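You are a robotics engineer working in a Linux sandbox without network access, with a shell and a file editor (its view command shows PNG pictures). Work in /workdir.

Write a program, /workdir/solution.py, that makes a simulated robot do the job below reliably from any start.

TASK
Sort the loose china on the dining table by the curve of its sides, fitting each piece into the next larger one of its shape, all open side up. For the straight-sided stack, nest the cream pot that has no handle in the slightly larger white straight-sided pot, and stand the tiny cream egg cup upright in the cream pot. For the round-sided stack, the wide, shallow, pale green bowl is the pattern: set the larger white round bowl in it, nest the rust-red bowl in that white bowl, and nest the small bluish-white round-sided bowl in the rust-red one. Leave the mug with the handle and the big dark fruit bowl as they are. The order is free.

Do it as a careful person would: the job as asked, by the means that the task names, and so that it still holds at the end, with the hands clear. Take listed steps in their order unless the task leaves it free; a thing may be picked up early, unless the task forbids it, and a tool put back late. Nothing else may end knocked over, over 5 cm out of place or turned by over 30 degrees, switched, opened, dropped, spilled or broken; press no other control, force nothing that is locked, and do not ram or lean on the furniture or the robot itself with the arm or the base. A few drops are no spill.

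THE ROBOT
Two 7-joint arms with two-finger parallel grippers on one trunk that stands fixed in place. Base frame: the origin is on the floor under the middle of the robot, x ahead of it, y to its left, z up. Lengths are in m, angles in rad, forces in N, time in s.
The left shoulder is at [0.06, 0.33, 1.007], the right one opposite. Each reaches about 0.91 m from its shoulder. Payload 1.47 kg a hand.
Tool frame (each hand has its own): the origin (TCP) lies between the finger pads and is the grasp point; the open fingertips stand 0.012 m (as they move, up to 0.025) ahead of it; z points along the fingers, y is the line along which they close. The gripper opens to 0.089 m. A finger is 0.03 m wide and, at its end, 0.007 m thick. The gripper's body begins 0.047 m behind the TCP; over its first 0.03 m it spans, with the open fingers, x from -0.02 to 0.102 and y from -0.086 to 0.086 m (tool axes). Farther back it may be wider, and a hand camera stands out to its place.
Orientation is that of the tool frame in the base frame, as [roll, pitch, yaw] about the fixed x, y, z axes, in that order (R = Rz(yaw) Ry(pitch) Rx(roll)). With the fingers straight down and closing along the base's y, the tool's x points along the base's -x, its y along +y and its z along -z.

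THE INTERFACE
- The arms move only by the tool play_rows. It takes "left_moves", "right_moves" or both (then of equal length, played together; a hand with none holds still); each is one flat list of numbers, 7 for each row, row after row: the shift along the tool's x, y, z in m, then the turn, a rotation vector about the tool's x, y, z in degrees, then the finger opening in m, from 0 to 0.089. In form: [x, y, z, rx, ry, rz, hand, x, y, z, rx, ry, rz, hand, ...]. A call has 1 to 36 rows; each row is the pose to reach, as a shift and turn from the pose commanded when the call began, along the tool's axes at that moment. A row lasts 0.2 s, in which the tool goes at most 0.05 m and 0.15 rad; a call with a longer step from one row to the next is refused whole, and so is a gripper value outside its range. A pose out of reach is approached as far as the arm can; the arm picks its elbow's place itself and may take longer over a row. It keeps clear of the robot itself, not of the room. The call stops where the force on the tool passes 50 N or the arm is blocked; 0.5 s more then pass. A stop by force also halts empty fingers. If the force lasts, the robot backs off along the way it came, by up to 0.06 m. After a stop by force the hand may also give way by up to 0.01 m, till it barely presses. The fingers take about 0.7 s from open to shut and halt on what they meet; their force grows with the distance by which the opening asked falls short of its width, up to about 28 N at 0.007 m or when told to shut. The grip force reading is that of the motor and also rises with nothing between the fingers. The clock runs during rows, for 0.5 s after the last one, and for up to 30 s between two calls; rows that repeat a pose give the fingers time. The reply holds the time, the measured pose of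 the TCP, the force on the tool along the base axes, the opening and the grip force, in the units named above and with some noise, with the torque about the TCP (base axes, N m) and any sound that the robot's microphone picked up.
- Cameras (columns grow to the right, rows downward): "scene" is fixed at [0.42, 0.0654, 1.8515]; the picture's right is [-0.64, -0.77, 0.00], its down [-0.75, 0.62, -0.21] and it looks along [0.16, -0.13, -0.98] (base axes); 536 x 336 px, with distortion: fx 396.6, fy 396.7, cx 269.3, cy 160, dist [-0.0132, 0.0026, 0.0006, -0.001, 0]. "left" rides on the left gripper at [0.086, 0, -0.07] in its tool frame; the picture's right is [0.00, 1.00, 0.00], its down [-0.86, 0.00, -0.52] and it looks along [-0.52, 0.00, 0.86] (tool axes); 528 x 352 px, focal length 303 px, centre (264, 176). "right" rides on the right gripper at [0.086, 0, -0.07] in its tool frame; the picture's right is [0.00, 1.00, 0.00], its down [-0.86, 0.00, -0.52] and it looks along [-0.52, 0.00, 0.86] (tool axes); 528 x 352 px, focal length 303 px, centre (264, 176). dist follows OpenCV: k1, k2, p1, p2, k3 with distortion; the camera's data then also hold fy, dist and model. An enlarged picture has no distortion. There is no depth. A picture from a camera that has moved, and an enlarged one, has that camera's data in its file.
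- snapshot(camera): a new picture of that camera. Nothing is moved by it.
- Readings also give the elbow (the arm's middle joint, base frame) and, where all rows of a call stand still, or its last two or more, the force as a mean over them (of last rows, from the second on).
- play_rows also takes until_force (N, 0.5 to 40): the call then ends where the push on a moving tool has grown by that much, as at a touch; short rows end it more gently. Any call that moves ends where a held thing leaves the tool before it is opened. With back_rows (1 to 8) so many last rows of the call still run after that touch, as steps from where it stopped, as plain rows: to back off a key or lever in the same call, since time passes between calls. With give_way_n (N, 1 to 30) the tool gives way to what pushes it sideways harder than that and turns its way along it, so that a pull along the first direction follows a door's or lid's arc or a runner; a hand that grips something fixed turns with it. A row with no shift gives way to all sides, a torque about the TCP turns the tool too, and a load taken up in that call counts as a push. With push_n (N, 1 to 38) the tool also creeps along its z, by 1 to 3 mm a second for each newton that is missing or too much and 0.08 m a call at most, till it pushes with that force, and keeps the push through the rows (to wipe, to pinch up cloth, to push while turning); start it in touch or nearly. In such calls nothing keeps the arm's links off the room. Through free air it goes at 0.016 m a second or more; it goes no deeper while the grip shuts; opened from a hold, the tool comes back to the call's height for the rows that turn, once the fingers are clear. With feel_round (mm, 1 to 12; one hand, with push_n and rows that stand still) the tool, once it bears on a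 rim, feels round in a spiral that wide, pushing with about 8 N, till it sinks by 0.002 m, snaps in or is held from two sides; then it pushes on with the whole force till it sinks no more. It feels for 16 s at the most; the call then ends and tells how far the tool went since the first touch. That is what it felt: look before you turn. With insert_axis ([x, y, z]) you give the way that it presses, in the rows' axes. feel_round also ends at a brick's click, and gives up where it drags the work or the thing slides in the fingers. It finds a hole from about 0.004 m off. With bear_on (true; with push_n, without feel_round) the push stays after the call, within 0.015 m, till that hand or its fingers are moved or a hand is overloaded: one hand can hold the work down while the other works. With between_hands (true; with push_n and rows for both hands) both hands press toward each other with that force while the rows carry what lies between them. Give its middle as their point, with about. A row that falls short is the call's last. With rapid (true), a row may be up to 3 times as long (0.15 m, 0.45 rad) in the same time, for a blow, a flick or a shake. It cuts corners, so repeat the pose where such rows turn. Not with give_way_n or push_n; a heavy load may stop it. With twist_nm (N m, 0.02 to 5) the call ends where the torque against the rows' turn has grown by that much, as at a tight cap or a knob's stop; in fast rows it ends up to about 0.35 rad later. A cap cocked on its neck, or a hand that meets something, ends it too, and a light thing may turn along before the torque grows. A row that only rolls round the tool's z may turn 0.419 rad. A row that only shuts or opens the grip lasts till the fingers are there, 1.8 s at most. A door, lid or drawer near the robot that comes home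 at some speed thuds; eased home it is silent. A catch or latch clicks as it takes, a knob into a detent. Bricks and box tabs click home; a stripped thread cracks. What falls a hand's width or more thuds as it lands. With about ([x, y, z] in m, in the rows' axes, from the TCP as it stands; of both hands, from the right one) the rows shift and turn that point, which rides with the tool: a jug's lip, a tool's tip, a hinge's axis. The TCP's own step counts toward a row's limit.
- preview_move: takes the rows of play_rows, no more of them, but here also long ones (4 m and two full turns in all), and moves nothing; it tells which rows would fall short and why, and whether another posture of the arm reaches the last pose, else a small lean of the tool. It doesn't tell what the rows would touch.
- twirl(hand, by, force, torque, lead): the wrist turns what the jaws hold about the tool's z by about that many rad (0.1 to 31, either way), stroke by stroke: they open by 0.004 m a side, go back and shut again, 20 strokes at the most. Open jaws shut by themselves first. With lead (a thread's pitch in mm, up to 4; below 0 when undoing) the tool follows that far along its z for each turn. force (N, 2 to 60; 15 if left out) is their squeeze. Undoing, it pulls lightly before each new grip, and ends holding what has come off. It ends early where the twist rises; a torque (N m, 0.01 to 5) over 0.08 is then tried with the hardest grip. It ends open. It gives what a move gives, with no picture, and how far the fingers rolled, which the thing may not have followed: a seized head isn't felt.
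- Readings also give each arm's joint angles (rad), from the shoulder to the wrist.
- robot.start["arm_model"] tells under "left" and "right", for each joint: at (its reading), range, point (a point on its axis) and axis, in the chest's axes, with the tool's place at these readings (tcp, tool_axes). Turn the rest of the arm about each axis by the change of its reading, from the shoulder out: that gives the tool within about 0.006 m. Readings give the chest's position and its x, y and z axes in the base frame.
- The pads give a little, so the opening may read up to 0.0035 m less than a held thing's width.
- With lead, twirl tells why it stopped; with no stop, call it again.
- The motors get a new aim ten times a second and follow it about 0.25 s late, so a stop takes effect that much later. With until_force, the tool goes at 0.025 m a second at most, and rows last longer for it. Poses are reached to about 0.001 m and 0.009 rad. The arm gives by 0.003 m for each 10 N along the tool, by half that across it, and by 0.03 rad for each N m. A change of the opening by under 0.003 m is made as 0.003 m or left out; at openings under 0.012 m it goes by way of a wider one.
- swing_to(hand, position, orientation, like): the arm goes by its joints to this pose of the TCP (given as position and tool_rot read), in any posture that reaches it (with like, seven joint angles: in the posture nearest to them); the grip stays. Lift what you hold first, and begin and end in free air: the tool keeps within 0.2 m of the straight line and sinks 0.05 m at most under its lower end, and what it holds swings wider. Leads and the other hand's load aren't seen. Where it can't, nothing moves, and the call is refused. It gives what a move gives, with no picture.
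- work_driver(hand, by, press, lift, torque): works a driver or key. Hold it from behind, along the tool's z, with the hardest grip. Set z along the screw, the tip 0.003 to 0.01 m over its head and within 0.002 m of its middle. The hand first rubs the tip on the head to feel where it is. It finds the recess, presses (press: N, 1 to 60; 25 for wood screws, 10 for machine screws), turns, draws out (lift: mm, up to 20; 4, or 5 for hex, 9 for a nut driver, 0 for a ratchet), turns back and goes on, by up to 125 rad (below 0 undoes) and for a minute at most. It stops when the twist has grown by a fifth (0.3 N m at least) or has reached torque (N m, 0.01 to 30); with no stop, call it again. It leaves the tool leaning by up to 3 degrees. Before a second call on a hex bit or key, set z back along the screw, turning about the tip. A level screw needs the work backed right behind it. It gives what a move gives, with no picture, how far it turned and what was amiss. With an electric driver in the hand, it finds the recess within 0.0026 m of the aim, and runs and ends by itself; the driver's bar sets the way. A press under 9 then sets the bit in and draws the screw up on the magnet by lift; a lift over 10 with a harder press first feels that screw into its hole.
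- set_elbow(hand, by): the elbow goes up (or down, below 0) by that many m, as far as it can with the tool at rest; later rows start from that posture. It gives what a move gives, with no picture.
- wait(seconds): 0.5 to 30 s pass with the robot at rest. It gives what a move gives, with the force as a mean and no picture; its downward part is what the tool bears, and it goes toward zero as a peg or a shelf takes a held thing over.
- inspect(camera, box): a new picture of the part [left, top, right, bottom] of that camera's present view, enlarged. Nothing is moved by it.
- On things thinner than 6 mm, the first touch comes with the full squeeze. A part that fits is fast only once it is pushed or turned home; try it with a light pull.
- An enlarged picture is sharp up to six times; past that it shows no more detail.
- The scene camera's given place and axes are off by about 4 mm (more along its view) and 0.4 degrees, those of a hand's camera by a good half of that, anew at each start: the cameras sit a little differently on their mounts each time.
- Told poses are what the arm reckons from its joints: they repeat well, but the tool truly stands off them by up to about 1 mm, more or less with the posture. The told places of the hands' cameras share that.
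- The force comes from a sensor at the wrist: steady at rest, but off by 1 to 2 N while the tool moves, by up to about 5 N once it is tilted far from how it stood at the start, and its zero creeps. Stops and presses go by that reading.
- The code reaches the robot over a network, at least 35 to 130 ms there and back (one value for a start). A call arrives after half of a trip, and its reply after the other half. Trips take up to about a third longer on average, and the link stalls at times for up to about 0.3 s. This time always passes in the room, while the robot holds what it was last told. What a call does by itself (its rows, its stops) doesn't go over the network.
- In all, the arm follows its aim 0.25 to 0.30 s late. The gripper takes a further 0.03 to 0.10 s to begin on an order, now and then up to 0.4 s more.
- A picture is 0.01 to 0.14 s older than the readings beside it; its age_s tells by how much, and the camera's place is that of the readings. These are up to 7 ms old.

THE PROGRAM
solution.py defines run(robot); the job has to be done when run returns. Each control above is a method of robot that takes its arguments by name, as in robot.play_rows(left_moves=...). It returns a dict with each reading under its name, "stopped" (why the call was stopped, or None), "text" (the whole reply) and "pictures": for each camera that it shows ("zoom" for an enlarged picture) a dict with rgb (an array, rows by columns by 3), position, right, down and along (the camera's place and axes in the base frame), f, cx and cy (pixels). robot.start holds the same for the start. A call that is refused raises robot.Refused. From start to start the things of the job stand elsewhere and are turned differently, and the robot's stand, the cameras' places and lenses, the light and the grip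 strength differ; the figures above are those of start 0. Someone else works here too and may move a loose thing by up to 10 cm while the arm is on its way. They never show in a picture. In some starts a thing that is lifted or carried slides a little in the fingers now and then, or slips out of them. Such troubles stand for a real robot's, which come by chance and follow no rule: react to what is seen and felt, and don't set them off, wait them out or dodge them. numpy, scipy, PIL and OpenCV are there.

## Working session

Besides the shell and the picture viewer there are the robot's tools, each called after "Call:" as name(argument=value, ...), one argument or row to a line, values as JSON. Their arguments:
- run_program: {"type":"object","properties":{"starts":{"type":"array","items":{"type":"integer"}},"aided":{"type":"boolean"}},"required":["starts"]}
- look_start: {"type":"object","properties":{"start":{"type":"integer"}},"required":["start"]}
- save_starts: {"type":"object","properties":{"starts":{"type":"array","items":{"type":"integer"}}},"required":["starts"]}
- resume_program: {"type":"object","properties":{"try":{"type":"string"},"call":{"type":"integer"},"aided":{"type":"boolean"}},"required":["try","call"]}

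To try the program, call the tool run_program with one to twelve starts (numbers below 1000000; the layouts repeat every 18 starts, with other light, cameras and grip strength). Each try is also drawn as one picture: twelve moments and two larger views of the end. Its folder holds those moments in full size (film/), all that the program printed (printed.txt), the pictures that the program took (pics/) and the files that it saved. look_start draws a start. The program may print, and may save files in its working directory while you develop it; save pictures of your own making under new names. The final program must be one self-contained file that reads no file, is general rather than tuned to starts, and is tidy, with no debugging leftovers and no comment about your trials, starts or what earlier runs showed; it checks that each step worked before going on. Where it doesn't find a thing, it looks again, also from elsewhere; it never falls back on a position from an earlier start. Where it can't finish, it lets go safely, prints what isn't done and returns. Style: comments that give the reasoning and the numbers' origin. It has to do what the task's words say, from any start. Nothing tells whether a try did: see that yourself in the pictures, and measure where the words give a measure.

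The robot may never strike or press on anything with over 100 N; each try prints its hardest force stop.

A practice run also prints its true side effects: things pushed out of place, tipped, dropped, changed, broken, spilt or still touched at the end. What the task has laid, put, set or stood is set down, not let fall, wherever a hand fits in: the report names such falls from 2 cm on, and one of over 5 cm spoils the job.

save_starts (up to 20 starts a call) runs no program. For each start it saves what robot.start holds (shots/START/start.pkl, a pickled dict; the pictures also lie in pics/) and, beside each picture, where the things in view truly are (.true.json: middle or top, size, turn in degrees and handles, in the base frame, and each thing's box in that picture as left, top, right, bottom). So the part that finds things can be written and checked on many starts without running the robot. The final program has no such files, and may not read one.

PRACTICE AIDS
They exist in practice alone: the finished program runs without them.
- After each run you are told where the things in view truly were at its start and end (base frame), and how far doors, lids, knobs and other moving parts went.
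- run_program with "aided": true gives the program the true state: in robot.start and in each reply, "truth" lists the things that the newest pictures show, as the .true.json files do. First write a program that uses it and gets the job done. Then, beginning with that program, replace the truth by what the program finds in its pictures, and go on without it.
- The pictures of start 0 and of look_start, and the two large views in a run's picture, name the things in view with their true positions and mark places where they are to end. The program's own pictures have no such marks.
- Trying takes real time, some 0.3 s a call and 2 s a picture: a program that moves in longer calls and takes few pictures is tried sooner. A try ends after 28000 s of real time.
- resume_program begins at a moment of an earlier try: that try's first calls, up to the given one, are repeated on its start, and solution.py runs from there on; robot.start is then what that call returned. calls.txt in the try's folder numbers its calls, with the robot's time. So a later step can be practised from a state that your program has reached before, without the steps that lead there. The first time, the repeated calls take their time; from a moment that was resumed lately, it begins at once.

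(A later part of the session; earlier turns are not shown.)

```bash
cd /workdir; cat src/p1_things.py src/p2_see.py
```

```text
"""Nests the loose china on the table into a straight-sided and a round-sided stack.

Every piece is known by the circle of its rim. The fixed camera finds the pieces; a hand's
camera measures each one again just before it is gripped, while it is held and after it is
let go. A piece is pinched by its wall, carried low and lowered by feel. Whatever does not go
as expected ends that attempt safely, and the next one is planned from a new look at the table.
"""
from collections import Counter
from copy import copy
from dataclasses import dataclass

import cv2
import numpy as np
from scipy.spatial.transform import Rotation

UP = np.array([0.0, 0.0, 1.0])
TABLE = 0.76    # the dining table's height


class Trouble(Exception):
    """An attempt did not go as planned; the message says how."""


# ---------------------------------------------------------------------------- the china

@dataclass(frozen=True)
class Kind:
    """A piece of china. Sizes are measured off its outline from above and from the side."""
    name: str
    radius: float   # of the rim's outer edge
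    height: float
    floor: float    # height of the inner floor, on which the next smaller piece stands
    base: float     # radius of that floor
    lean: float     # of the upper wall from the vertical, degrees
    depth: float    # how far down the wall the fingers pinch it
    aside: float    # how far off its host's middle it is set, to make room for the outer finger


EGG_CUP = Kind("egg cup", 0.024, 0.048, 0.005, 0.017, 4, 0.015, 0.003)
CREAM_POT = Kind("cream pot", 0.040, 0.055, 0.005, 0.031, 6, 0.012, 0.003)
WHITE_POT = Kind("white pot", 0.050, 0.060, 0.005, 0.039, 6, 0.012, 0)
SMALL_BOWL = Kind("small bluish-white bowl", 0.055, 0.046, 0.007, 0.022, 15, 0.013, 0.005)
RED_BOWL = Kind("rust-red bowl", 0.070, 0.061, 0.007, 0.028, 15, 0.016, 0)
WHITE_BOWL = Kind("white bowl", 0.075, 0.056, 0.007, 0.031, 18, 0.020, 0)
GREEN_BOWL = Kind("pale green bowl", 0.105, 0.047, 0.007, 0.047, 30, 0.020, 0)
STACKS = ((WHITE_POT, CREAM_POT, EGG_CUP), (GREEN_BOWL, WHITE_BOWL, RED_BOWL, SMALL_BOWL))
HOSTS = {kind: stack[:rank] for stack in STACKS for rank, kind in enumerate(stack)}
WALL = 0.0036       # thickness of every piece at its rim
BEVEL = 0.0015      # the rim's two edges lie this much under its crest


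@dataclass(frozen=True)
class Piece:
    """Where a piece is: the middle of its rim and the way in which it opens."""
    kind: Kind
    centre: np.ndarray
    axis: np.ndarray

    @property
    def tilt(self):
        return np.degrees(np.arccos(np.clip(self.axis[2], -1, 1)))

    @property
    def foot(self):
        return self.centre - self.kind.height * self.axis

    def shifted(self, by):
        return Piece(self.kind, self.centre + by, self.axis)

    def seat(self, kind):
        """Where a piece of that kind is when it stands in the middle of this one."""
        return Piece(kind, self.foot + (self.kind.floor + kind.height) * self.axis, self.axis)

    def sits_in(self, host):
        """Whether it stands in the host, level and right down, as nearly as a picture tells."""
        seat = host.seat(self.kind).centre
        return (apart(self.centre, seat) < host.kind.radius - self.kind.radius + 0.003
                and self.tilt < 9 and abs(self.centre[2] - seat[2]) < 0.008)

    @property
    def stands(self):
        """Whether it stands on the table or a napkin, as nearly as a picture tells."""
        return self.kind.radius * np.radians(self.tilt) < 0.004 and self.foot[2] < TABLE + 0.008

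    def touches(self, others):
        """Whether it is so near to another piece that it may lie in it or lean on it."""
        return any(apart(self.centre, other.centre) < self.kind.radius + other.kind.radius + 0.012
                   for other in others)

    def hull(self):
        """Points on the outside: round the rim, the belly and the foot."""
        kind, out = self.kind, spokes(self.axis, 24)[0]
        belly = kind.radius - kind.height / 2 * np.tan(np.radians(kind.lean))
        rings = ((0, kind.radius), (0.5, belly), (1, kind.base + WALL))
        return np.vstack([self.centre - share * kind.height * self.axis + radius * out
                          for share, radius in rings])

    def wall_distance(self, points):
        """How far points are from the wall, taken as a cone through the rim."""
        offset = points - self.centre
        height = offset @ self.axis
        radius = np.linalg.norm(offset - height[..., None] * self.axis, axis=-1)
        flat = np.stack([radius - self.kind.radius + WALL / 2, height], -1)
        lean = np.radians(self.kind.lean)
        down = np.array([-np.sin(lean), -np.cos(lean)])
        nearest = np.clip(flat @ down, 0, self.kind.height)[..., None] * down
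        return np.linalg.norm(flat - nearest, axis=-1) - WALL / 2


def standing(kind, point):
    """A piece that stands upright on the table at that place."""
    return Piece(kind, np.array([point[0], point[1], TABLE + kind.height]), UP)


def upright(piece, height):
    """The piece set level, with its rim at that height."""
    return Piece(piece.kind, np.r_[piece.centre[:2], height], UP)


def apart(first, second):
    """The horizontal distance between two points."""
    return np.linalg.norm((first - second)[..., :2], axis=-1)


def unit(v):
    return v / np.linalg.norm(v, axis=-1, keepdims=True)


def level(azimuth):
    """Horizontal unit vectors."""
    return np.stack([np.cos(azimuth), np.sin(azimuth), np.zeros_like(azimuth)], -1)


def spokes(axes, count):
    """For each axis: unit vectors from it to `count` points round it, and the tangents there."""
    axes = axes[..., None, :]
    first = unit(np.cross(axes, [0.6, 0.64, 0.48]))    # any direction that no axis takes
    second = np.cross(axes, first)
    angle = np.linspace(0, 2 * np.pi, count, endpoint=False)[:, None]
    return (np.cos(angle) * first + np.sin(angle) * second,
            np.cos(angle) * second - np.sin(angle) * first)


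# ---------------------------------------------------------------------------- pictures

class View:
    """A picture and its camera, whose place may be known better than it is told."""

    def __init__(self, picture, origin=None):
        self.origin = np.asarray(picture["position"] if origin is None else origin, float)
        self.axes = np.array([picture[k] for k in ("right", "down", "along")], float)
        self.focal = np.array([picture["f"], picture.get("fy", picture["f"])])
        self.middle = np.array([picture["cx"], picture["cy"]]) - 0.5   # as array indices
        self.dist = picture.get("dist")
        self.rgb = np.asarray(picture["rgb"], np.float32)
        smooth = cv2.GaussianBlur(self.rgb, (0, 0), 0.8)    # against the sensor's grain
        du, dv = (cv2.Sobel(smooth, -1, *order, scale=1 / 8) for order in ((1, 0), (0, 1)))
        # Gradient products over all three colours: cream on wood differs in hue alone.
        # The fourth layer is 1 where the picture counts, 0 where something stands in front.
        self.layers = np.dstack([(du * du).mean(2), (du * dv).mean(2), (dv * dv).mean(2),
                                 np.ones(self.rgb.shape[:2], np.float32)])
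        # Red over green is about 1.0 on white china, 1.2 on the wood and 1.8 on the red bowl.
        self.redness = np.clip(((smooth[..., 0] + 4) / (smooth[..., 1] + 4) - 1.15) / 0.25, 0, 1)

    def project(self, points):
        local = (points - self.origin) @ self.axes.T
        flat = local[..., :2] / np.maximum(local[..., 2:], 0.005)
        if self.dist is not None:
            k1, k2, p1, p2, k3 = self.dist
            x, y = flat[..., 0], flat[..., 1]
            r2 = x * x + y * y
            radial = 1 + r2 * (k1 + r2 * (k2 + r2 * k3))
            flat = np.stack([x * radial + 2 * p1 * x * y + p2 * (r2 + 2 * x * x),
                             y * radial + p1 * (r2 + 2 * y * y) + 2 * p2 * x * y], -1)
        return flat * self.focal + self.middle

    @staticmethod
    def sample(image, pixels):
        """The image's values at rows of pixels; 0 outside it."""
        grid = pixels.reshape(-1, pixels.shape[-2], 2).astype(np.float32)
        values = cv2.remap(image, grid, None, cv2.INTER_LINEAR)
        return values.reshape(pixels.shape[:-1] + image.shape[2:])

    def hide(self, points):
        """Leaves out what lies behind the convex body with these corners."""
        mask = np.zeros(self.rgb.shape[:2], np.uint8)
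        outline = cv2.convexHull(np.int32(np.clip(self.project(points), -4000, 4000)))
        cv2.fillConvexPoly(mask, outline, 1)
        self.layers[cv2.dilate(mask, np.ones((5, 5), np.uint8)) > 0] = 0

    def blurred(self, sigma):
        """The view with its edges spread out, so that a rough guess already scores."""
        view = copy(self)
        view.layers = cv2.GaussianBlur(self.layers, (0, 0), sigma)
        return view

    def edge(self, pixels, direction):
        """How surely (0 to 1) an edge runs through the pixels that way, and if they count."""
        uu, uv, vv, counts = np.moveaxis(self.sample(self.layers, pixels), -1, 0)
        a, b = direction[..., 0], direction[..., 1]
        along = np.sqrt(np.maximum(uu * a * a + 2 * uv * a * b + vv * b * b, 0))
        across = np.sqrt(np.maximum(uu + vv - along * along, 0))
        # 6 grey levels a pixel is about three times what the wood's grain gives.
        return np.maximum(across - along, 0) / (across + 6), counts

    def rim_score(self, kind, centres, axes, count=72):
        """How well rims at these places match the picture, and what share of each is in view."""
        out, tangent = spokes(axes, count)
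        centres, axes = centres[..., None, :], axes[..., None, :]
        outer = centres + kind.radius * out - BEVEL * axes
        pixels = self.project(outer)
        direction = unit(self.project(outer + 1e-4 * tangent) - pixels + 1e-9)
        score, counts = self.edge(pixels, direction)
        # The crest and the inner edge are fainter, but they tell which edge is the outer one.
        crest, inner = self.project(outer - WALL / 2 * out + BEVEL * axes), self.project(outer - WALL * out)
        fainter = np.maximum(self.edge(crest, direction)[0], self.edge(inner, direction)[0])
        score = (0.55 * score + 0.45 * fainter) * counts
        if kind is RED_BOWL:    # nested, it has a much brighter rim 5 mm outside its own
            score *= 0.35 + 0.8 * self.sample(self.redness, crest)
        seen = counts.mean(-1)
        return score.mean(-1) / np.maximum(seen, 0.25), seen    # a short arc proves little


def best_fit(score, start, spread, rounds=14, count=160):
    """Climbs from `start` to the parameters with the best score (cross-entropy method)."""
    random = np.random.default_rng(0)
    mean, cov = np.array(start, float), np.diag(np.square(spread))
    best = (-np.inf, mean)
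    for _ in range(rounds):
        trials = random.multivariate_normal(mean, cov, count, method="eigh")
        trials[0] = best[1]
        scores = score(trials)
        order = np.argsort(-scores)[:count // 8]
        best = (scores[order[0]], trials[order[0]])
        steps = trials[order] - mean
        mean, cov = trials[order].mean(0), 0.3 * cov + 0.7 * steps.T @ steps / len(steps)
    return best


def fit_rim(view, guess, sideways, lengthways, tilt):
    """The piece near `guess` that fits the picture best, its score and its share in view.

    The three spreads say how far off the guess may well be: across its axis and along it (m)
    and in tilt (degrees). They are the width of the search and of a mild pull toward the guess.
    """
    kind = guess.kind
    frame = np.vstack([spokes(guess.axis, 4)[0][:2], guess.axis])
    spread = np.array([sideways, sideways, lengthways, np.radians(tilt), np.radians(tilt)])

    def place(q):
        return guess.centre + q[..., :3] @ frame, unit(guess.axis + q[..., 3:] @ frame[:2])

    def score(q, count=72):
        return view.rim_score(kind, *place(q), count)[0] - 0.006 * np.square(q / spread).sum(-1)

    # An edge is only about 3 pixels wide, so seeds come from a grid of half that pitch.
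    pitch = 1.5 * np.linalg.norm(guess.centre - view.origin) / view.focal[0]
    pitch = max(pitch, sideways / 10)
    steps = np.arange(-2.2 * sideways, 2.2 * sideways + pitch / 2, pitch)
    heights = lengthways * np.array([-1.0, 0.0, 1.0] if lengthways > 0.002 else [0.0])
    grid = np.stack(np.meshgrid(steps, steps, heights, [0.0], [0.0]), -1).reshape(-1, 5)
    scores, fits = score(grid, 36), []
    for _ in range(3):
        seed = grid[np.argmax(scores)]
        fits.append(best_fit(score, seed, np.r_[[1.5 * pitch] * 2, 0.6 * spread[2:]]))
        scores[np.linalg.norm(grid[:, :2] - seed[:2], axis=1) < 3 * pitch] = -1
    piece = Piece(kind, *place(max(fits, key=lambda fit: fit[0])[1]))
    return (piece, *view.rim_score(kind, piece.centre, piece.axis))


def search_rim(views, guess, others):
    """Seeks a piece that may have slid away or come to lean on another. Returns it and its score.

    One view leaves open whether an edge is the rim's outer one or the inner one of a nearer rim,
    and which way an ellipse is tilted. Two views from places apart settle both.
    """
    kind, random, count = guess.kind, np.random.default_rng(0), 300000
    tilt = np.radians(60) * random.random((count, 1))
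    axes = np.sin(tilt) * level(random.uniform(0, 2 * np.pi, count)) + np.cos(tilt) * UP
    centres = guess.centre + random.normal(0, 0.04, (count, 3))
    drop = np.maximum(kind.height * np.cos(tilt) + kind.base * np.sin(tilt), kind.radius * np.sin(tilt))
    centres[:, 2:] = TABLE + drop + 0.04 * random.random((count, 1))

    def score(views, q, count=48):
        values = []
        for view in views:      # a rim half hidden or seen edge-on would match any stretch of edge
            value, seen = view.rim_score(kind, q[:, :3], unit(q[:, 3:]), count)
            facing = (unit(q[:, 3:]) * unit(view.origin - q[:, :3])).sum(1)
            values.append(value * np.minimum(seen / 0.6, 1) * np.clip(facing / 0.4, 0, 1))
        return (np.min(values, 0) * 2 + np.max(values, 0)) / 3

    def climb(views, start, reach):
        return best_fit(lambda q: score(views, q), start, [reach] * 3 + [reach / kind.radius] * 3, 10)

    coarse = [view.blurred(3) for view in views]
    guesses = np.hstack([centres, axes])
    scores = np.hstack([score(coarse, part, 16) for part in np.split(guesses, 60)])
    fits = [(guess, 0)]
    for _ in range(20):
        seed = guesses[np.argmax(scores)]
        scores[np.linalg.norm((guesses - seed) * np.repeat([1, kind.radius], 3), axis=1) < 0.015] = -1
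        value, q = climb(views, climb(coarse, seed, 0.004)[1], 0.0015)
        piece = Piece(kind, q[:3], unit(q[3:]))
        if piece.hull()[:, 2].min() < TABLE - 0.008:
            continue
        if piece.stands:
            fits.append((upright(piece, piece.centre[2]), value))
        elif piece.touches(others):     # else it would have nothing to rest on
            fits.append((piece, value))
    return max(fits, key=lambda fit: fit[1])


# Straight stretches of a wide-open finger's outline as its own camera sees them, in the tool
# frame with y counted from the pad: the tip, the plate's back, the pad's far side and its end.
# Each has the direction that leads off the finger.
FINGER_OUTLINE = np.array([
    [(0.0151, 0.0020, 0.0109), (0.0151, 0.0069, 0.0109), (0, 0, 1)],
    [(0.0151, 0.0079, 0.0094), (0.0151, 0.0079, 0.0019), (0, 1, 0)],
    [(-0.0151, 0.0006, 0.0084), (-0.0151, 0.0006, -0.0106), (0, -1, 0)],
    [(0.0121, 0.0006, 0.0114), (-0.0121, 0.0006, 0.0114), (0, -1, 0)]])


def camera_mount(picture, position, rotation, opening):
    """Where a hand's camera truly sits in the tool frame, judged by the wide-open fingers."""
    view = View(picture)
    grey = cv2.GaussianBlur(view.rgb.mean(2), (0, 0), 1.0)
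    points, normals = [], []
    for mirror in ([1, 1, 1], [1, -1, 1]):
        for first, last, off in FINGER_OUTLINE:
            line = position + (np.linspace(first, last, 8) + [0, opening / 2, 0]) * mirror @ rotation.T
            pixels = view.project(line)
            normal = unit((pixels[-1] - pixels[0])[::-1] * [1, -1])
            outside = view.project(line[0] + 0.001 * rotation @ (off * mirror)) - pixels[0]
            points.extend(line)
            normals.extend([normal * np.sign(normal @ outside)] * len(line))
    points, normals = np.array(points), 1.2 * np.array(normals)

    def contrast(shifts):
        pixels = view.project(points - (shifts @ rotation.T)[:, None])
        rise = view.sample(grey, pixels + normals) - view.sample(grey, pixels - normals)
        return np.sqrt(np.maximum(rise, 0)).mean(1)

    steps = np.arange(-0.008, 0.0081, 0.0008)   # the mounts scatter by 2 mm; four times that
    grid = np.stack(np.meshgrid(steps, steps, steps), -1).reshape(-1, 3)
    value, shift = best_fit(contrast, grid[np.argmax(contrast(grid))], [0.0006] * 3)
    told = (view.origin - position) @ rotation
    return told + shift if value > 5 else told      # dark fingers on a light ground give 7 to 10
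```

```bash
cd /workdir; cat src/p3_find.py src/p4_survey.py src/p5_arm.py
```

```text
class TopView:
    """The fixed camera's picture, redrawn as a map of the level plane at one height."""
    PITCH = 0.0025                  # about one pixel of that camera on the table
    CORNER = np.array([0.25, -0.9])  # with SIZE: all that either arm can reach ahead
    SIZE = (360, 720)

    def __init__(self, view, height):
        self.view, self.height = view, height
        cells = np.stack(np.meshgrid(*map(np.arange, self.SIZE), indexing="ij"), -1)
        self.points = np.dstack([self.CORNER + cells * self.PITCH, np.full(self.SIZE, height)])
        self.pixels = view.project(self.points)
        self.rgb = view.sample(view.rgb, self.pixels)

    def rings(self, kinds, count=32):
        """For each kind, the places that look most like a rim of its size, with their scores."""
        totals = {kind: 0.0 for kind in kinds}
        for angle in np.linspace(0, np.pi, count // 2, endpoint=False):
            ahead = self.view.project(self.points + 1e-4 * level(angle + np.pi / 2))
            edges = self.view.edge(self.pixels, unit(ahead - self.pixels))[0].astype(np.float32)
            for kind in kinds:
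                for side in (1, -1):
                    # At this scale the rim's edges merge; the inner is the stronger on pots.
                    pair = []
                    for radius in (kind.radius, kind.radius - WALL):
                        dx, dy = side * radius / self.PITCH * level(angle)[:2]
                        pair.append(cv2.warpAffine(edges, np.array([[1, 0, -dy], [0, 1, -dx]]),
                                                   self.SIZE[::-1]))
                    totals[kind] = totals[kind] + (np.maximum(*pair) + np.add(*pair) / 2) / 2 / count
        found = {}
        for kind, total in totals.items():
            peaks = np.argwhere((total == cv2.dilate(total, np.ones((9, 9)))) & (total > 0.2))
            peaks = sorted(map(tuple, peaks), key=lambda peak: -total[peak])[:15]
            found[kind] = [(total[peak], self.points[peak]) for peak in peaks]
        return found


def along_ray(view, point, height):
    """The point at that height which the camera sees in the same place."""
    ray = point - view.origin
    return view.origin + ray * (height - view.origin[2]) / ray[..., 2:]


def tone(rgb):
    """Brightness, redness (over green) and blueness (over green) as logarithms."""
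    r, g, b = np.moveaxis(np.log(np.asarray(rgb) + 4), -1, 0)
    return np.stack([g, r - g, b - g], -1)


def tones(view, piece):
    """The tone of a piece's inner wall and of its floor."""
    kind, out = piece.kind, spokes(piece.axis, 24)[0]
    # The wall is read on the half that faces the camera, 6 and 12 mm under the rim.
    facing = out[np.argsort(out @ (view.origin - piece.centre))[:12]]
    wall = [piece.centre - depth * piece.axis
            + (kind.radius - WALL - depth * np.tan(np.radians(kind.lean))) * facing
            for depth in (0.006, 0.012)]
    # On a slanting view the near wall hides part of the floor, so look a little farther.
    middle = piece.foot + kind.floor * piece.axis
    middle = 0.7 * middle + 0.3 * along_ray(view, piece.centre, middle[2])
    floor = [middle + kind.base * share * out for share in (0.2, 0.4)]
    return np.array([tone(np.median(view.sample(view.rgb, view.project(np.vstack(part))), 0))
                     for part in (wall, floor)])



# ---------------------------------------------------------------------------- the survey

# Tones of the inner wall and the floor relative to the wood, which cancels light and colour cast.
TONES = {WHITE_POT: [[0.05, -0.12, 0.21], [-0.20, -0.14, 0.23]],
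         CREAM_POT: [[0.10, -0.05, 0.05], [-0.53, -0.01, -0.01]],
         EGG_CUP: [[-0.31, -0.02, 0.01], [-1.04, -0.01, -0.01]],
         GREEN_BOWL: [[-0.08, -0.21, 0.12], [0.11, -0.20, 0.13]],
         WHITE_BOWL: [[0.26, -0.10, 0.17], [0.25, -0.10, 0.16]],
         RED_BOWL: [[-0.66, 0.53, -0.14], [-0.70, 0.47, -0.05]],
         SMALL_BOWL: [[0.11, -0.14, 0.23], [0.13, -0.14, 0.23]]}
TONE_SCATTER = np.array([[0.12, 0.04, 0.04], [0.16, 0.04, 0.04]])


class Survey:
    """What one picture of the table shows: the pieces that are open to view, and bare wood."""

    def __init__(self, robot, camera, view, heights, known):
        """`heights` has the kinds to look for, with the heights at which their rims should be.

        A piece that is `known` is sought only as far round as it can have been moved or fallen.
        """
        self.view = view
        top = TopView(view, TABLE + 0.053)
        ahead = (abs(top.points[..., 0] - 0.75) < 0.2) & (abs(top.points[..., 1]) < 0.35)
        self.wood = tone(np.median(top.rgb[ahead & top.rgb.any(2)], 0))
        zooms, rated = [], []
        for kind, rings in top.rings(list(heights)).items():
            guesses = [(score, Piece(kind, along_ray(view, point, heights[kind]), UP))
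                       for score, point in rings]
            guesses = sorted(((score - self.off_tone(guess), guess) for score, guess in guesses
                              if apart(guess.centre, known.get(kind, guess).centre) < 0.18),
                             key=lambda pair: -pair[0])
            for value, guess in guesses[:3]:
                if value < 0.3:
                    break
                zoom = next((z for place, z in zooms if apart(place, guess.centre) < 0.03), None)
                if zoom is None:
                    zoom = self.enlarge(robot, camera, guess)
                    zooms.append((guess.centre, zoom))
                piece, score, _ = fit_rim(zoom, guess, 0.003, 0.002, 1)
                rated.append((score - self.off_tone(piece), piece))
        self.pieces = {}
        for value, piece in sorted(rated, key=lambda pair: -pair[0]):
            taken = any(apart(piece.centre, other.centre) < max(piece.kind.radius, other.kind.radius)
                        for other in self.pieces.values())
            if value > 0.3 and piece.kind not in self.pieces and not taken:
                self.pieces[piece.kind] = piece

    def off_tone(self, piece):
        """What a piece's colour takes off its rim's score."""
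        miss = tones(self.view, piece) - self.wood - TONES[piece.kind]
        return 0.04 * np.linalg.norm(miss / TONE_SCATTER)

    def enlarge(self, robot, camera, piece):
        """A view of the piece with a margin, at about 0.5 mm a pixel for the small ones."""
        scale = self.view.focal[0] / np.linalg.norm(piece.centre - self.view.origin)
        half = scale * max(0.085, piece.kind.radius + 0.03) * np.array([1.6, 1])
        middle, size = self.view.project(piece.centre), self.view.rgb.shape[1::-1]
        box = np.r_[np.maximum(middle - half, 0), np.minimum(middle + half, size)]
        picture = robot.inspect(camera=camera, box=[int(side) for side in box])["pictures"]["zoom"]
        return View(picture, self.view.origin)

    def bare(self, points):
        """Whether the camera sees wood through these points, so that nothing can be at them."""
        seen = tone(self.view.sample(self.view.rgb, self.view.project(points))) - self.wood
        return (abs(seen[..., 0] + 0.15) < 0.5) & (abs(seen[..., 1:]) < 0.1).all(-1)


class Table:
    """What is known of the table and of the china on it."""

    def __init__(self):
        self.pieces = {}        # each as it was last seen
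        self.survey = None      # the fixed camera's last
        self.front = np.inf     # the top reaches at least this near the robot: a piece stood there

    def take(self, survey):
        self.survey = survey
        self.pieces.update(survey.pieces)

    def note(self, piece):
        """Takes in a piece that a hand's camera has measured."""
        survey = self.survey
        rough = survey.pieces.pop(piece.kind, None)
        if rough and apart(rough.centre, piece.centre) < 0.03 and piece.tilt < 5:
            # The fixed camera errs by up to 2 cm, but by much the same all over the table.
            error = (piece.centre - rough.centre) * [1, 1, 0]
            survey.view.origin = survey.view.origin + error
            survey.pieces = {kind: other.shifted(error) for kind, other in survey.pieces.items()}
            self.take(survey)
        self.pieces[piece.kind] = piece
        self.front = min(self.front, piece.foot[0] - piece.kind.base)

    def others(self, kind):
        return [piece for piece in self.pieces.values() if piece.kind is not kind]

    def cluttered(self, points):
        """Whether something other than the china may be at these points."""
        china = [apart(along_ray(self.survey.view, points, piece.centre[2]), piece.centre)
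                 < piece.kind.radius + 0.02 for piece in self.pieces.values()]
        return ~(self.survey.bare(points) | np.any(china, 0))


# ---------------------------------------------------------------------------- the arms

WIDE = 0.089    # the gripper's full opening
TIP = 0.024     # nearly shut fingertips stand this far ahead of the TCP


@dataclass(frozen=True)
class Pose:
    """The TCP's position and the tool's axes (as columns) in the base frame."""
    position: np.ndarray
    rotation: np.ndarray

    @property
    def heading(self):
        """The azimuth of the side on which the hand's camera stands out."""
        return np.arctan2(self.rotation[1, 0], self.rotation[0, 0])

    def shifted(self, by):
        return Pose(self.position + by, self.rotation)

    def place(self, points):
        """Points of the tool frame in the base frame."""
        return self.position + points @ self.rotation.T

    def carrying(self, held):
        """A piece of the tool frame in the base frame."""
        return Piece(held.kind, self.place(held.centre), self.rotation @ held.axis)

    def holding(self, piece):
        """A piece of the base frame in the tool frame."""
        return Piece(piece.kind, (piece.centre - self.position) @ self.rotation,
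                     piece.axis @ self.rotation)


def leaning(heading, lean=0.0):
    """Tool axes with the camera toward `heading` and the fingers leaning that way from plumb."""
    return Rotation.from_euler("xyz", [np.pi, -lean, heading]).as_matrix()


def blend(start, goal, shares, about):
    """Poses between two others, with the tool-frame point `about` on a straight line.

    The heading never passes the robot's own side, where the last joint has its stop.
    """
    ends = [Rotation.from_matrix(leaning(p.heading).T @ p.rotation) for p in (start, goal)]
    turn = (ends[0].inv() * ends[1]).as_rotvec()
    poses = []
    for share in shares:
        rotation = (leaning(start.heading + share * (goal.heading - start.heading))
                    @ (ends[0] * Rotation.from_rotvec(share * turn)).as_matrix())
        point = (1 - share) * start.place(about) + share * goal.place(about)
        poses.append(Pose(point - rotation @ about, rotation))
    return poses


def finger_corners(opening, side):
    """The corners of one finger (tool frame): 7 mm thick at its tip, 20 mm at the knuckle."""
    tip = np.interp(opening, [0.035, 0.05, 0.07, WIDE], [TIP, 0.022, 0.018, 0.012])
    outline = ((0, tip), (0.008, tip), (0, tip - 0.045), (0.02, tip - 0.045))
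    return np.array([(x, side * (opening / 2 + y), z) for x in (-0.016, 0.016) for y, z in outline])


class Arm:
    """One arm with its gripper and camera."""

    def __init__(self, robot, name):
        self.robot, self.name = robot, name
        self.sign = 1 if name == "left" else -1
        self.shoulder = np.array([0.06, self.sign * 0.33, 1.007])
        self.reply = robot.start
        self.asked = WIDE
        self.parked = False
        self.mount = camera_mount(robot.start["pictures"][name], self.pose.position,
                                  self.pose.rotation, self.reading("opening"))

    def reading(self, what):
        return self.reply[f"{self.name}_{what}"]

    @property
    def pose(self):
        return Pose(np.array(self.reading("position")),
                    Rotation.from_euler("xyz", self.reading("tool_rot")).as_matrix())

    def holds(self):
        """Whether a wall is between the shut fingers: it reads 4 mm or more, air reads 0."""
        if self.asked == 0 and self.reading("finger_force") < 15:   # still shutting, or giving way
            self.grip(0)
        return self.asked == 0 and self.reading("opening") > 0.002

    def bearing(self, point):
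        return np.arctan2(*(point - self.shoulder)[1::-1])

    def strain(self, pose):
        """How awkward a pose is for the arm: 0 if easy, about 1 near a limit, inf beyond it.

        The lengths come from robot.start["arm_model"]. The wrist lies 0.247 m behind the TCP
        and 0.076 m off the tool's axis, toward the shoulder. The upper arm is 0.298 m long, and
        the forearm 0.351 m, with its axis 0.22 rad under the line from the elbow to the wrist.
        """
        along = pose.rotation[:, 2]
        way = pose.position - 0.247 * along - self.shoulder
        way -= 0.076 * unit(way - (way @ along) * along)
        span = np.linalg.norm(way)
        if not 0.2 < span < 0.64:
            return np.inf
        dip = np.arccos((span ** 2 + 0.351 ** 2 - 0.298 ** 2) / (2 * span * 0.351)) + 0.22
        bend = np.arccos(along @ way / span) - dip
        if bend < 0.2:      # past straight, the wrist flips over and the arm loses its reach
            return np.inf
        # Levelling a piece that droops in the fingers can take another 0.02 m of the span.
        return max(0, span - 0.6) / 0.04 + max(0, span - 0.62) / 0.01 + max(0, 0.5 - bend) / 0.3

    def look(self):
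        """A new picture from the hand's camera, with the fingers left out."""
        pose = self.pose
        picture = self.robot.snapshot(camera=self.name)["pictures"][self.name]
        view = View(picture, pose.place(self.mount))
        for side in (1, -1):
            view.hide(pose.place(finger_corners(self.reading("opening"), side)))
        return view

    def rows(self, poses):
        """The poses as the robot's rows. These count from the measured pose, not the commanded
        one, which takes out the arm's sag under a load."""
        start, rows = self.pose, []
        for pose in poses:
            turn = Rotation.from_matrix(start.rotation.T @ pose.rotation)
            rows += [*(pose.position - start.position) @ start.rotation,
                     *turn.as_rotvec(degrees=True), self.asked]
        return {f"{self.name}_moves": [float(number) for number in rows]}

    def can_pass(self, stations):
        """Whether the joints can take the tool from here through all these poses."""
        poses = blend(self.pose, stations[0], np.linspace(0.2, 0.8, 4), np.zeros(3)) + stations
        return "fall short" not in self.robot.preview_move(**self.rows(poses))["text"]

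    def follow(self, poses, slack=0.008, **options):
        """Goes through the poses, one a row. Returns why it was stopped, if it was."""
        self.parked = False
        for first in range(0, len(poses), 24):      # 24 rows make less than half a turn
            part = poses[first:first + 24]
            self.reply = self.robot.play_rows(**self.rows(part), **options)
            if self.reply["stopped"]:
                return self.reply["stopped"]
            if np.linalg.norm(self.pose.position - part[-1].position) > slack:
                raise Trouble(f"the {self.name} arm falls short of its aim")
        return None

    def line(self, goal, step, about=np.zeros(3)):
        """The rows of a straight move, each at most `step` m and 0.12 rad long."""
        probes = blend(self.pose, goal, np.linspace(0, 1, 9), about)
        need = max(max(np.linalg.norm(b.position - a.position) / step,
                       Rotation.from_matrix(a.rotation.T @ b.rotation).magnitude() / 0.12)
                   for a, b in zip(probes, probes[1:]))
        count = max(1, int(np.ceil(8 * need)))
        return blend(self.pose, goal, np.arange(1, count + 1) / count, about)

    def go(self, poses, **options):
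        """A move through free air."""
        stopped = self.follow(poses, **options)
        if stopped:
            raise Trouble(f"the {self.name} arm was {stopped}")

    def move(self, goal, opening=None, step=0.035):
        if opening is not None:
            self.asked = opening
        self.go(self.line(goal, step))

    def withdraw(self, goal):
        """A slow move away from the china, as far toward the goal as the arm reaches."""
        self.go(self.line(goal, 0.012), slack=np.inf)

    def feel(self, goal, force):
        """A slow move that ends at a touch. Returns whether something stopped it."""
        return self.follow(self.line(goal, 0.004), until_force=force) is not None

    def grip(self, opening):
        self.asked = opening
        self.reply = self.robot.play_rows(**{f"{self.name}_moves": [0, 0, 0, 0, 0, 0, opening]})

    def park(self):
        """Goes beside the table, out of the fixed camera's way and the other arm's.

        The swing also sets the posture. With the elbow out and the second joint positive, the
        arm can stretch to any part of the table without its first joint meeting a stop.
        """
        if self.parked:
            return
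        position = np.array([0.38, self.sign * 0.58, 1.03])
        rotation = leaning(self.bearing(position))
        try:
            self.reply = self.robot.swing_to(
                hand=self.name, position=position.tolist(),
                orientation=Rotation.from_matrix(rotation).as_euler("xyz").tolist(),
                like=[-2.2, 0.5, 1.6, 2.0, -0.5, 1.3, 0.2])
        except self.robot.Refused:      # the swing would stray too far; rows keep the posture
            self.move(Pose(position, rotation))
        if self.reply["stopped"]:
            raise Trouble(f"the {self.name} arm was {self.reply['stopped']}")
        self.parked = True
```

```bash
cd /workdir; cat src/p6_plan.py
```

```text
# ---------------------------------------------------------------------------- planning

STANDOFF = 0.085    # from this far back along the wall the camera sees a piece's whole rim
HEADINGS = np.radians(np.arange(-110, 111, 10))     # about the arm's bearing; the wrist allows these
# The gripper's body and camera (tool frame), with the fingers' links as they stand when shut.
BODY = np.array([(x, y, z) for x in (-0.02, 0.04, 0.102) for y in (-0.06, 0, 0.06)
                 for z in (-0.047, -0.1)] + [(0, -0.055, -0.033), (0, 0.055, -0.033)])
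CLEAR = 0.022       # under a carried piece's foot; a slide in the fingers takes up to half of it
PINCH_OPENING = 0.024   # puts the inner finger in the middle of the egg cup, the tightest place


@dataclass(frozen=True)
class Pinch:
    """A grip on a piece's wall, with one finger inside and one outside.

    The piece lies toward `side` (+1 or -1) of the tool's y axis. The fingers lie flat on the wall
    and may `slant` along it (rad), which lets the wrist stay nearer to the shoulder.
    """
    kind: Kind
    side: int
    slant: float

    @property
    def down(self):
        """The way down the wall, in the tool frame."""
        return np.array([-np.sin(self.slant), 0, np.cos(self.slant)])

    def backed(self, pose, by=STANDOFF):
        """The pose drawn back up the wall."""
        return pose.shifted(-by * pose.rotation @ self.down)

    @property
    def held(self):
        """The piece in the tool frame."""
        kind, lean = self.kind, np.radians(self.kind.lean)
        inward = np.array([0, self.side, 0])
        axis = np.sin(lean) * inward - np.cos(lean) * self.down
        out = -np.cos(lean) * inward - np.sin(lean) * self.down
        # The outer pad touches with its middle, the inner with its edges, 15 mm to each side.
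        outer = 0.985 * kind.radius     # the walls are faceted; this is their mean radius
        radius = (outer + np.sqrt((outer - WALL) ** 2 - 0.015 ** 2)) / 2
        depth = kind.depth - 0.008 * np.sin(self.slant)     # a slanting finger's corner dips
        return Piece(kind, np.array([0, 0, TIP]) - radius * out - depth * self.down, axis)

    def slid(self, pose):
        """Rim middles and axes that the piece can take by sliding, drooping and swinging."""
        held, pivot = self.held, np.array([0, 0, TIP]) - self.kind.depth * self.down
        slide, droop, swing = np.random.default_rng(0).uniform(-1, 1, (3, 3000, 1))
        along_wall = np.cross([0, 1, 0], self.down)
        turns = Rotation.from_rotvec(0.35 * droop * along_wall + 0.25 * swing * [0, 1, 0])
        centres = pivot + self.kind.depth * abs(slide) * self.down + turns.apply(held.centre - pivot)
        return pose.place(centres), turns.apply(held.axis) @ pose.rotation.T


def pose_for(held, piece, heading):
    """The tool pose, with the camera toward `heading`, that puts a held piece where `piece` is."""
    def frame(axis, ahead):
        across = unit(np.cross(axis, ahead))
        return np.column_stack([np.cross(across, axis), across, axis])

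    rotation = frame(piece.axis, level(heading)) @ frame(held.axis, np.array([1.0, 0, 0])).T
    return Pose(piece.centre - rotation @ held.centre, rotation)


def awkwardness(arm, pinch, piece, heading, others, table):
    """What speaks against holding a piece at that place with that heading; inf if it can't be."""
    pose = pose_for(pinch.held, piece, heading)
    lifted = pose_for(pinch.held, upright(piece, piece.centre[2] + STANDOFF), heading)
    strain = max(arm.strain(p) for p in (pose, pinch.backed(pose), lifted))
    if strain == np.inf:
        return np.inf
    finger = finger_corners(PINCH_OPENING, -pinch.side)
    points = pose.place(np.vstack([finger, finger * [0, 1, 1], BODY]))
    room = min([other.wall_distance(points).min() for other in others] + [points[:, 2].min() - TABLE])
    if room < -0.002:
        return np.inf
    return (strain + 3 * max(0, 1 - room / 0.02) + 2 * table.cluttered(pose.place(BODY)).mean()
            + 0.2 * abs(heading - arm.bearing(piece.centre)))


@dataclass(frozen=True)
class Plan:
    """Which arm takes a piece how, and with which headings it picks it up and sets it down."""
    arm: Arm
    pinch: Pinch
    pick: float
    put: float
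    cost: float

    @property
    def grip(self):
        return self.pinch.kind, self.arm, self.pinch.side


def best_heading(arm, pinch, piece, others, table):
    headings = arm.bearing(piece.centre) + HEADINGS
    costs = [awkwardness(arm, pinch, piece, heading, others, table) for heading in headings]
    return min(zip(costs, headings))


def plans(arms, piece, goal, table):
    """All ways to bring a piece to its goal in one carry, the best first."""
    others = table.others(piece.kind)
    beside_goal = [other for other in others if apart(other.centre, goal.centre) > other.kind.radius]
    found = []
    for arm in arms:
        for side in (1, -1):
            for slant in range(0, 36 if piece.stands else 56, 5):
                pinch = Pinch(piece.kind, side, np.radians(slant))
                first, pick = best_heading(arm, pinch, piece, others, table)
                if first < np.inf:
                    second, put = best_heading(arm, pinch, goal, beside_goal, table)
                    found.append(Plan(arm, pinch, pick, put, first + second + slant / 8))
    return sorted((plan for plan in found if plan.cost < np.inf), key=lambda plan: plan.cost)


def relay(arms, piece, goal, table):
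    """The cost of having one arm leave the piece for the other, the spot, and the plans to it."""
    kind = piece.kind
    cells = np.stack(np.meshgrid(np.arange(0.5, 0.8, 0.02), np.arange(-0.2, 0.21, 0.02), [TABLE]), -1)
    cells = cells.reshape(-1, 3)
    disc = np.vstack([share * (kind.radius + 0.02) * spokes(UP, 24)[0] for share in (0.3, 0.65, 1)])
    free = table.survey.bare(cells[:, None] + disc).mean(1) > 0.97
    free &= cells[:, 0] > table.front + kind.radius + 0.01
    for other in table.others(kind):
        free &= apart(cells, other.centre) > other.kind.radius + kind.radius + 0.03
    options = [(np.inf, None, [])]
    for cell in sorted(cells[free], key=lambda cell: apart(cell, np.array([0.62, 0, 0])))[:12:3]:
        spot = standing(kind, cell)
        there, on = plans(arms, piece, spot, table), plans(arms, spot, goal, table)
        if there and on:
            options.append((there[0].cost + on[0].cost, spot, there))
    return min(options, key=lambda option: option[0])


def route(piece, goal, table):
    """The places of the rim's middle on the way to above the goal.

    A piece that slips comes to least harm low over bare wood. So the way bends round the other
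    china and off the table's edge, and rises only where something has to be passed over.
    """
    kind, others = piece.kind, table.others(piece.kind)
    t = np.linspace(0, 1, 61)[:, None]
    straight = piece.centre + t * t * (3 - 2 * t) * (goal.centre - piece.centre)
    across = np.cross(UP, unit(goal.centre - piece.centre + 1e-6))
    bulges = np.linspace(-0.3, 0.3, 13)
    ways = np.array([straight + 3 * t * (1 - t) * ((1 - t) * first + t * second) * across
                     for first in bulges for second in bulges])
    under, overlap = np.full(ways.shape[:2], TABLE), np.zeros(ways.shape[:2])
    for other in others:    # the margin is for the outer finger and for what the survey errs
        depth = other.kind.radius + kind.radius + 0.025 - apart(ways, other.centre)
        under = np.maximum(under, np.where(depth > 0, other.centre[2], TABLE))
        overlap = np.maximum(overlap, depth / 0.03)
    footprint = ways[..., None, :] * [1, 1, 0] + TABLE * UP + (kind.radius + 0.01) * spokes(UP, 12)[0]
    brink = np.maximum(table.front + kind.base + 0.03 - ways[..., 0], 0) / 0.03
    beyond = ways[..., 0] > max(piece.centre[0], goal.centre[0]) + 0.005    # toward the end of reach
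    risk = 2 * (under > TABLE) + 4 * (overlap + brink) + 3 * table.cluttered(footprint).mean(-1) + 20 * beyond
    steps = apart(ways[:, 1:], ways[:, :-1])
    best = np.argmin((steps * (1 + risk[:, 1:])).sum(1))
    way, gone = ways[best], np.r_[0, np.cumsum(steps[best])]
    ramps = under[best] - 1.5 * abs(gone[:, None] - gone)
    way[:, 2] = ramps.max(1) + CLEAR + kind.height
    return way


def carry_poses(held, way, first, last, step):
    """Tool poses that take a level piece along a way while the heading goes from first to last."""
    # The TCP swings round the piece, and a row may turn by 0.15 rad: both count toward a step.
    length = np.r_[0, np.cumsum(np.linalg.norm(np.diff(way, axis=0), axis=1) + 1e-6)]
    turn = abs(last - first)
    count = int(max((length[-1] + turn * held.kind.radius) / step, turn * 0.2 / step)) + 1
    shares = np.linspace(0, 1, count + 1)
    places = np.column_stack([np.interp(shares * length[-1], length, column) for column in way.T])
    return [pose_for(held, Piece(held.kind, place, UP), first + share * (last - first))
            for share, place in zip(shares, places)]


def look_poses(arm, point, distance):
    """Poses that show a point in the middle of the picture, the best first.

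    A view about 30 degrees off plumb shows both where a rim is and how it is tilted.
    """
    bearing, rated = arm.bearing(point), []
    for lean in np.radians([0, 15, 30, 45]):
        for turn in np.radians([0, 45, -45, 90, -90]):
            rotation = leaning(bearing, lean) @ Rotation.from_rotvec([0, 0, turn]).as_matrix()
            sight = rotation @ unit(np.array([-0.4, 0, 0.9]))   # just over the fingertips
            pose = Pose(point - distance * sight - rotation @ [0.086, 0, -0.07], rotation)
            slant = abs(np.arccos(-sight[2]) - np.radians(30))
            rated.append((2 * arm.strain(pose) + 2 * slant + 0.2 * abs(turn), pose))
    return [pose for cost, pose in sorted(rated, key=lambda pair: pair[0]) if cost < np.inf]
```

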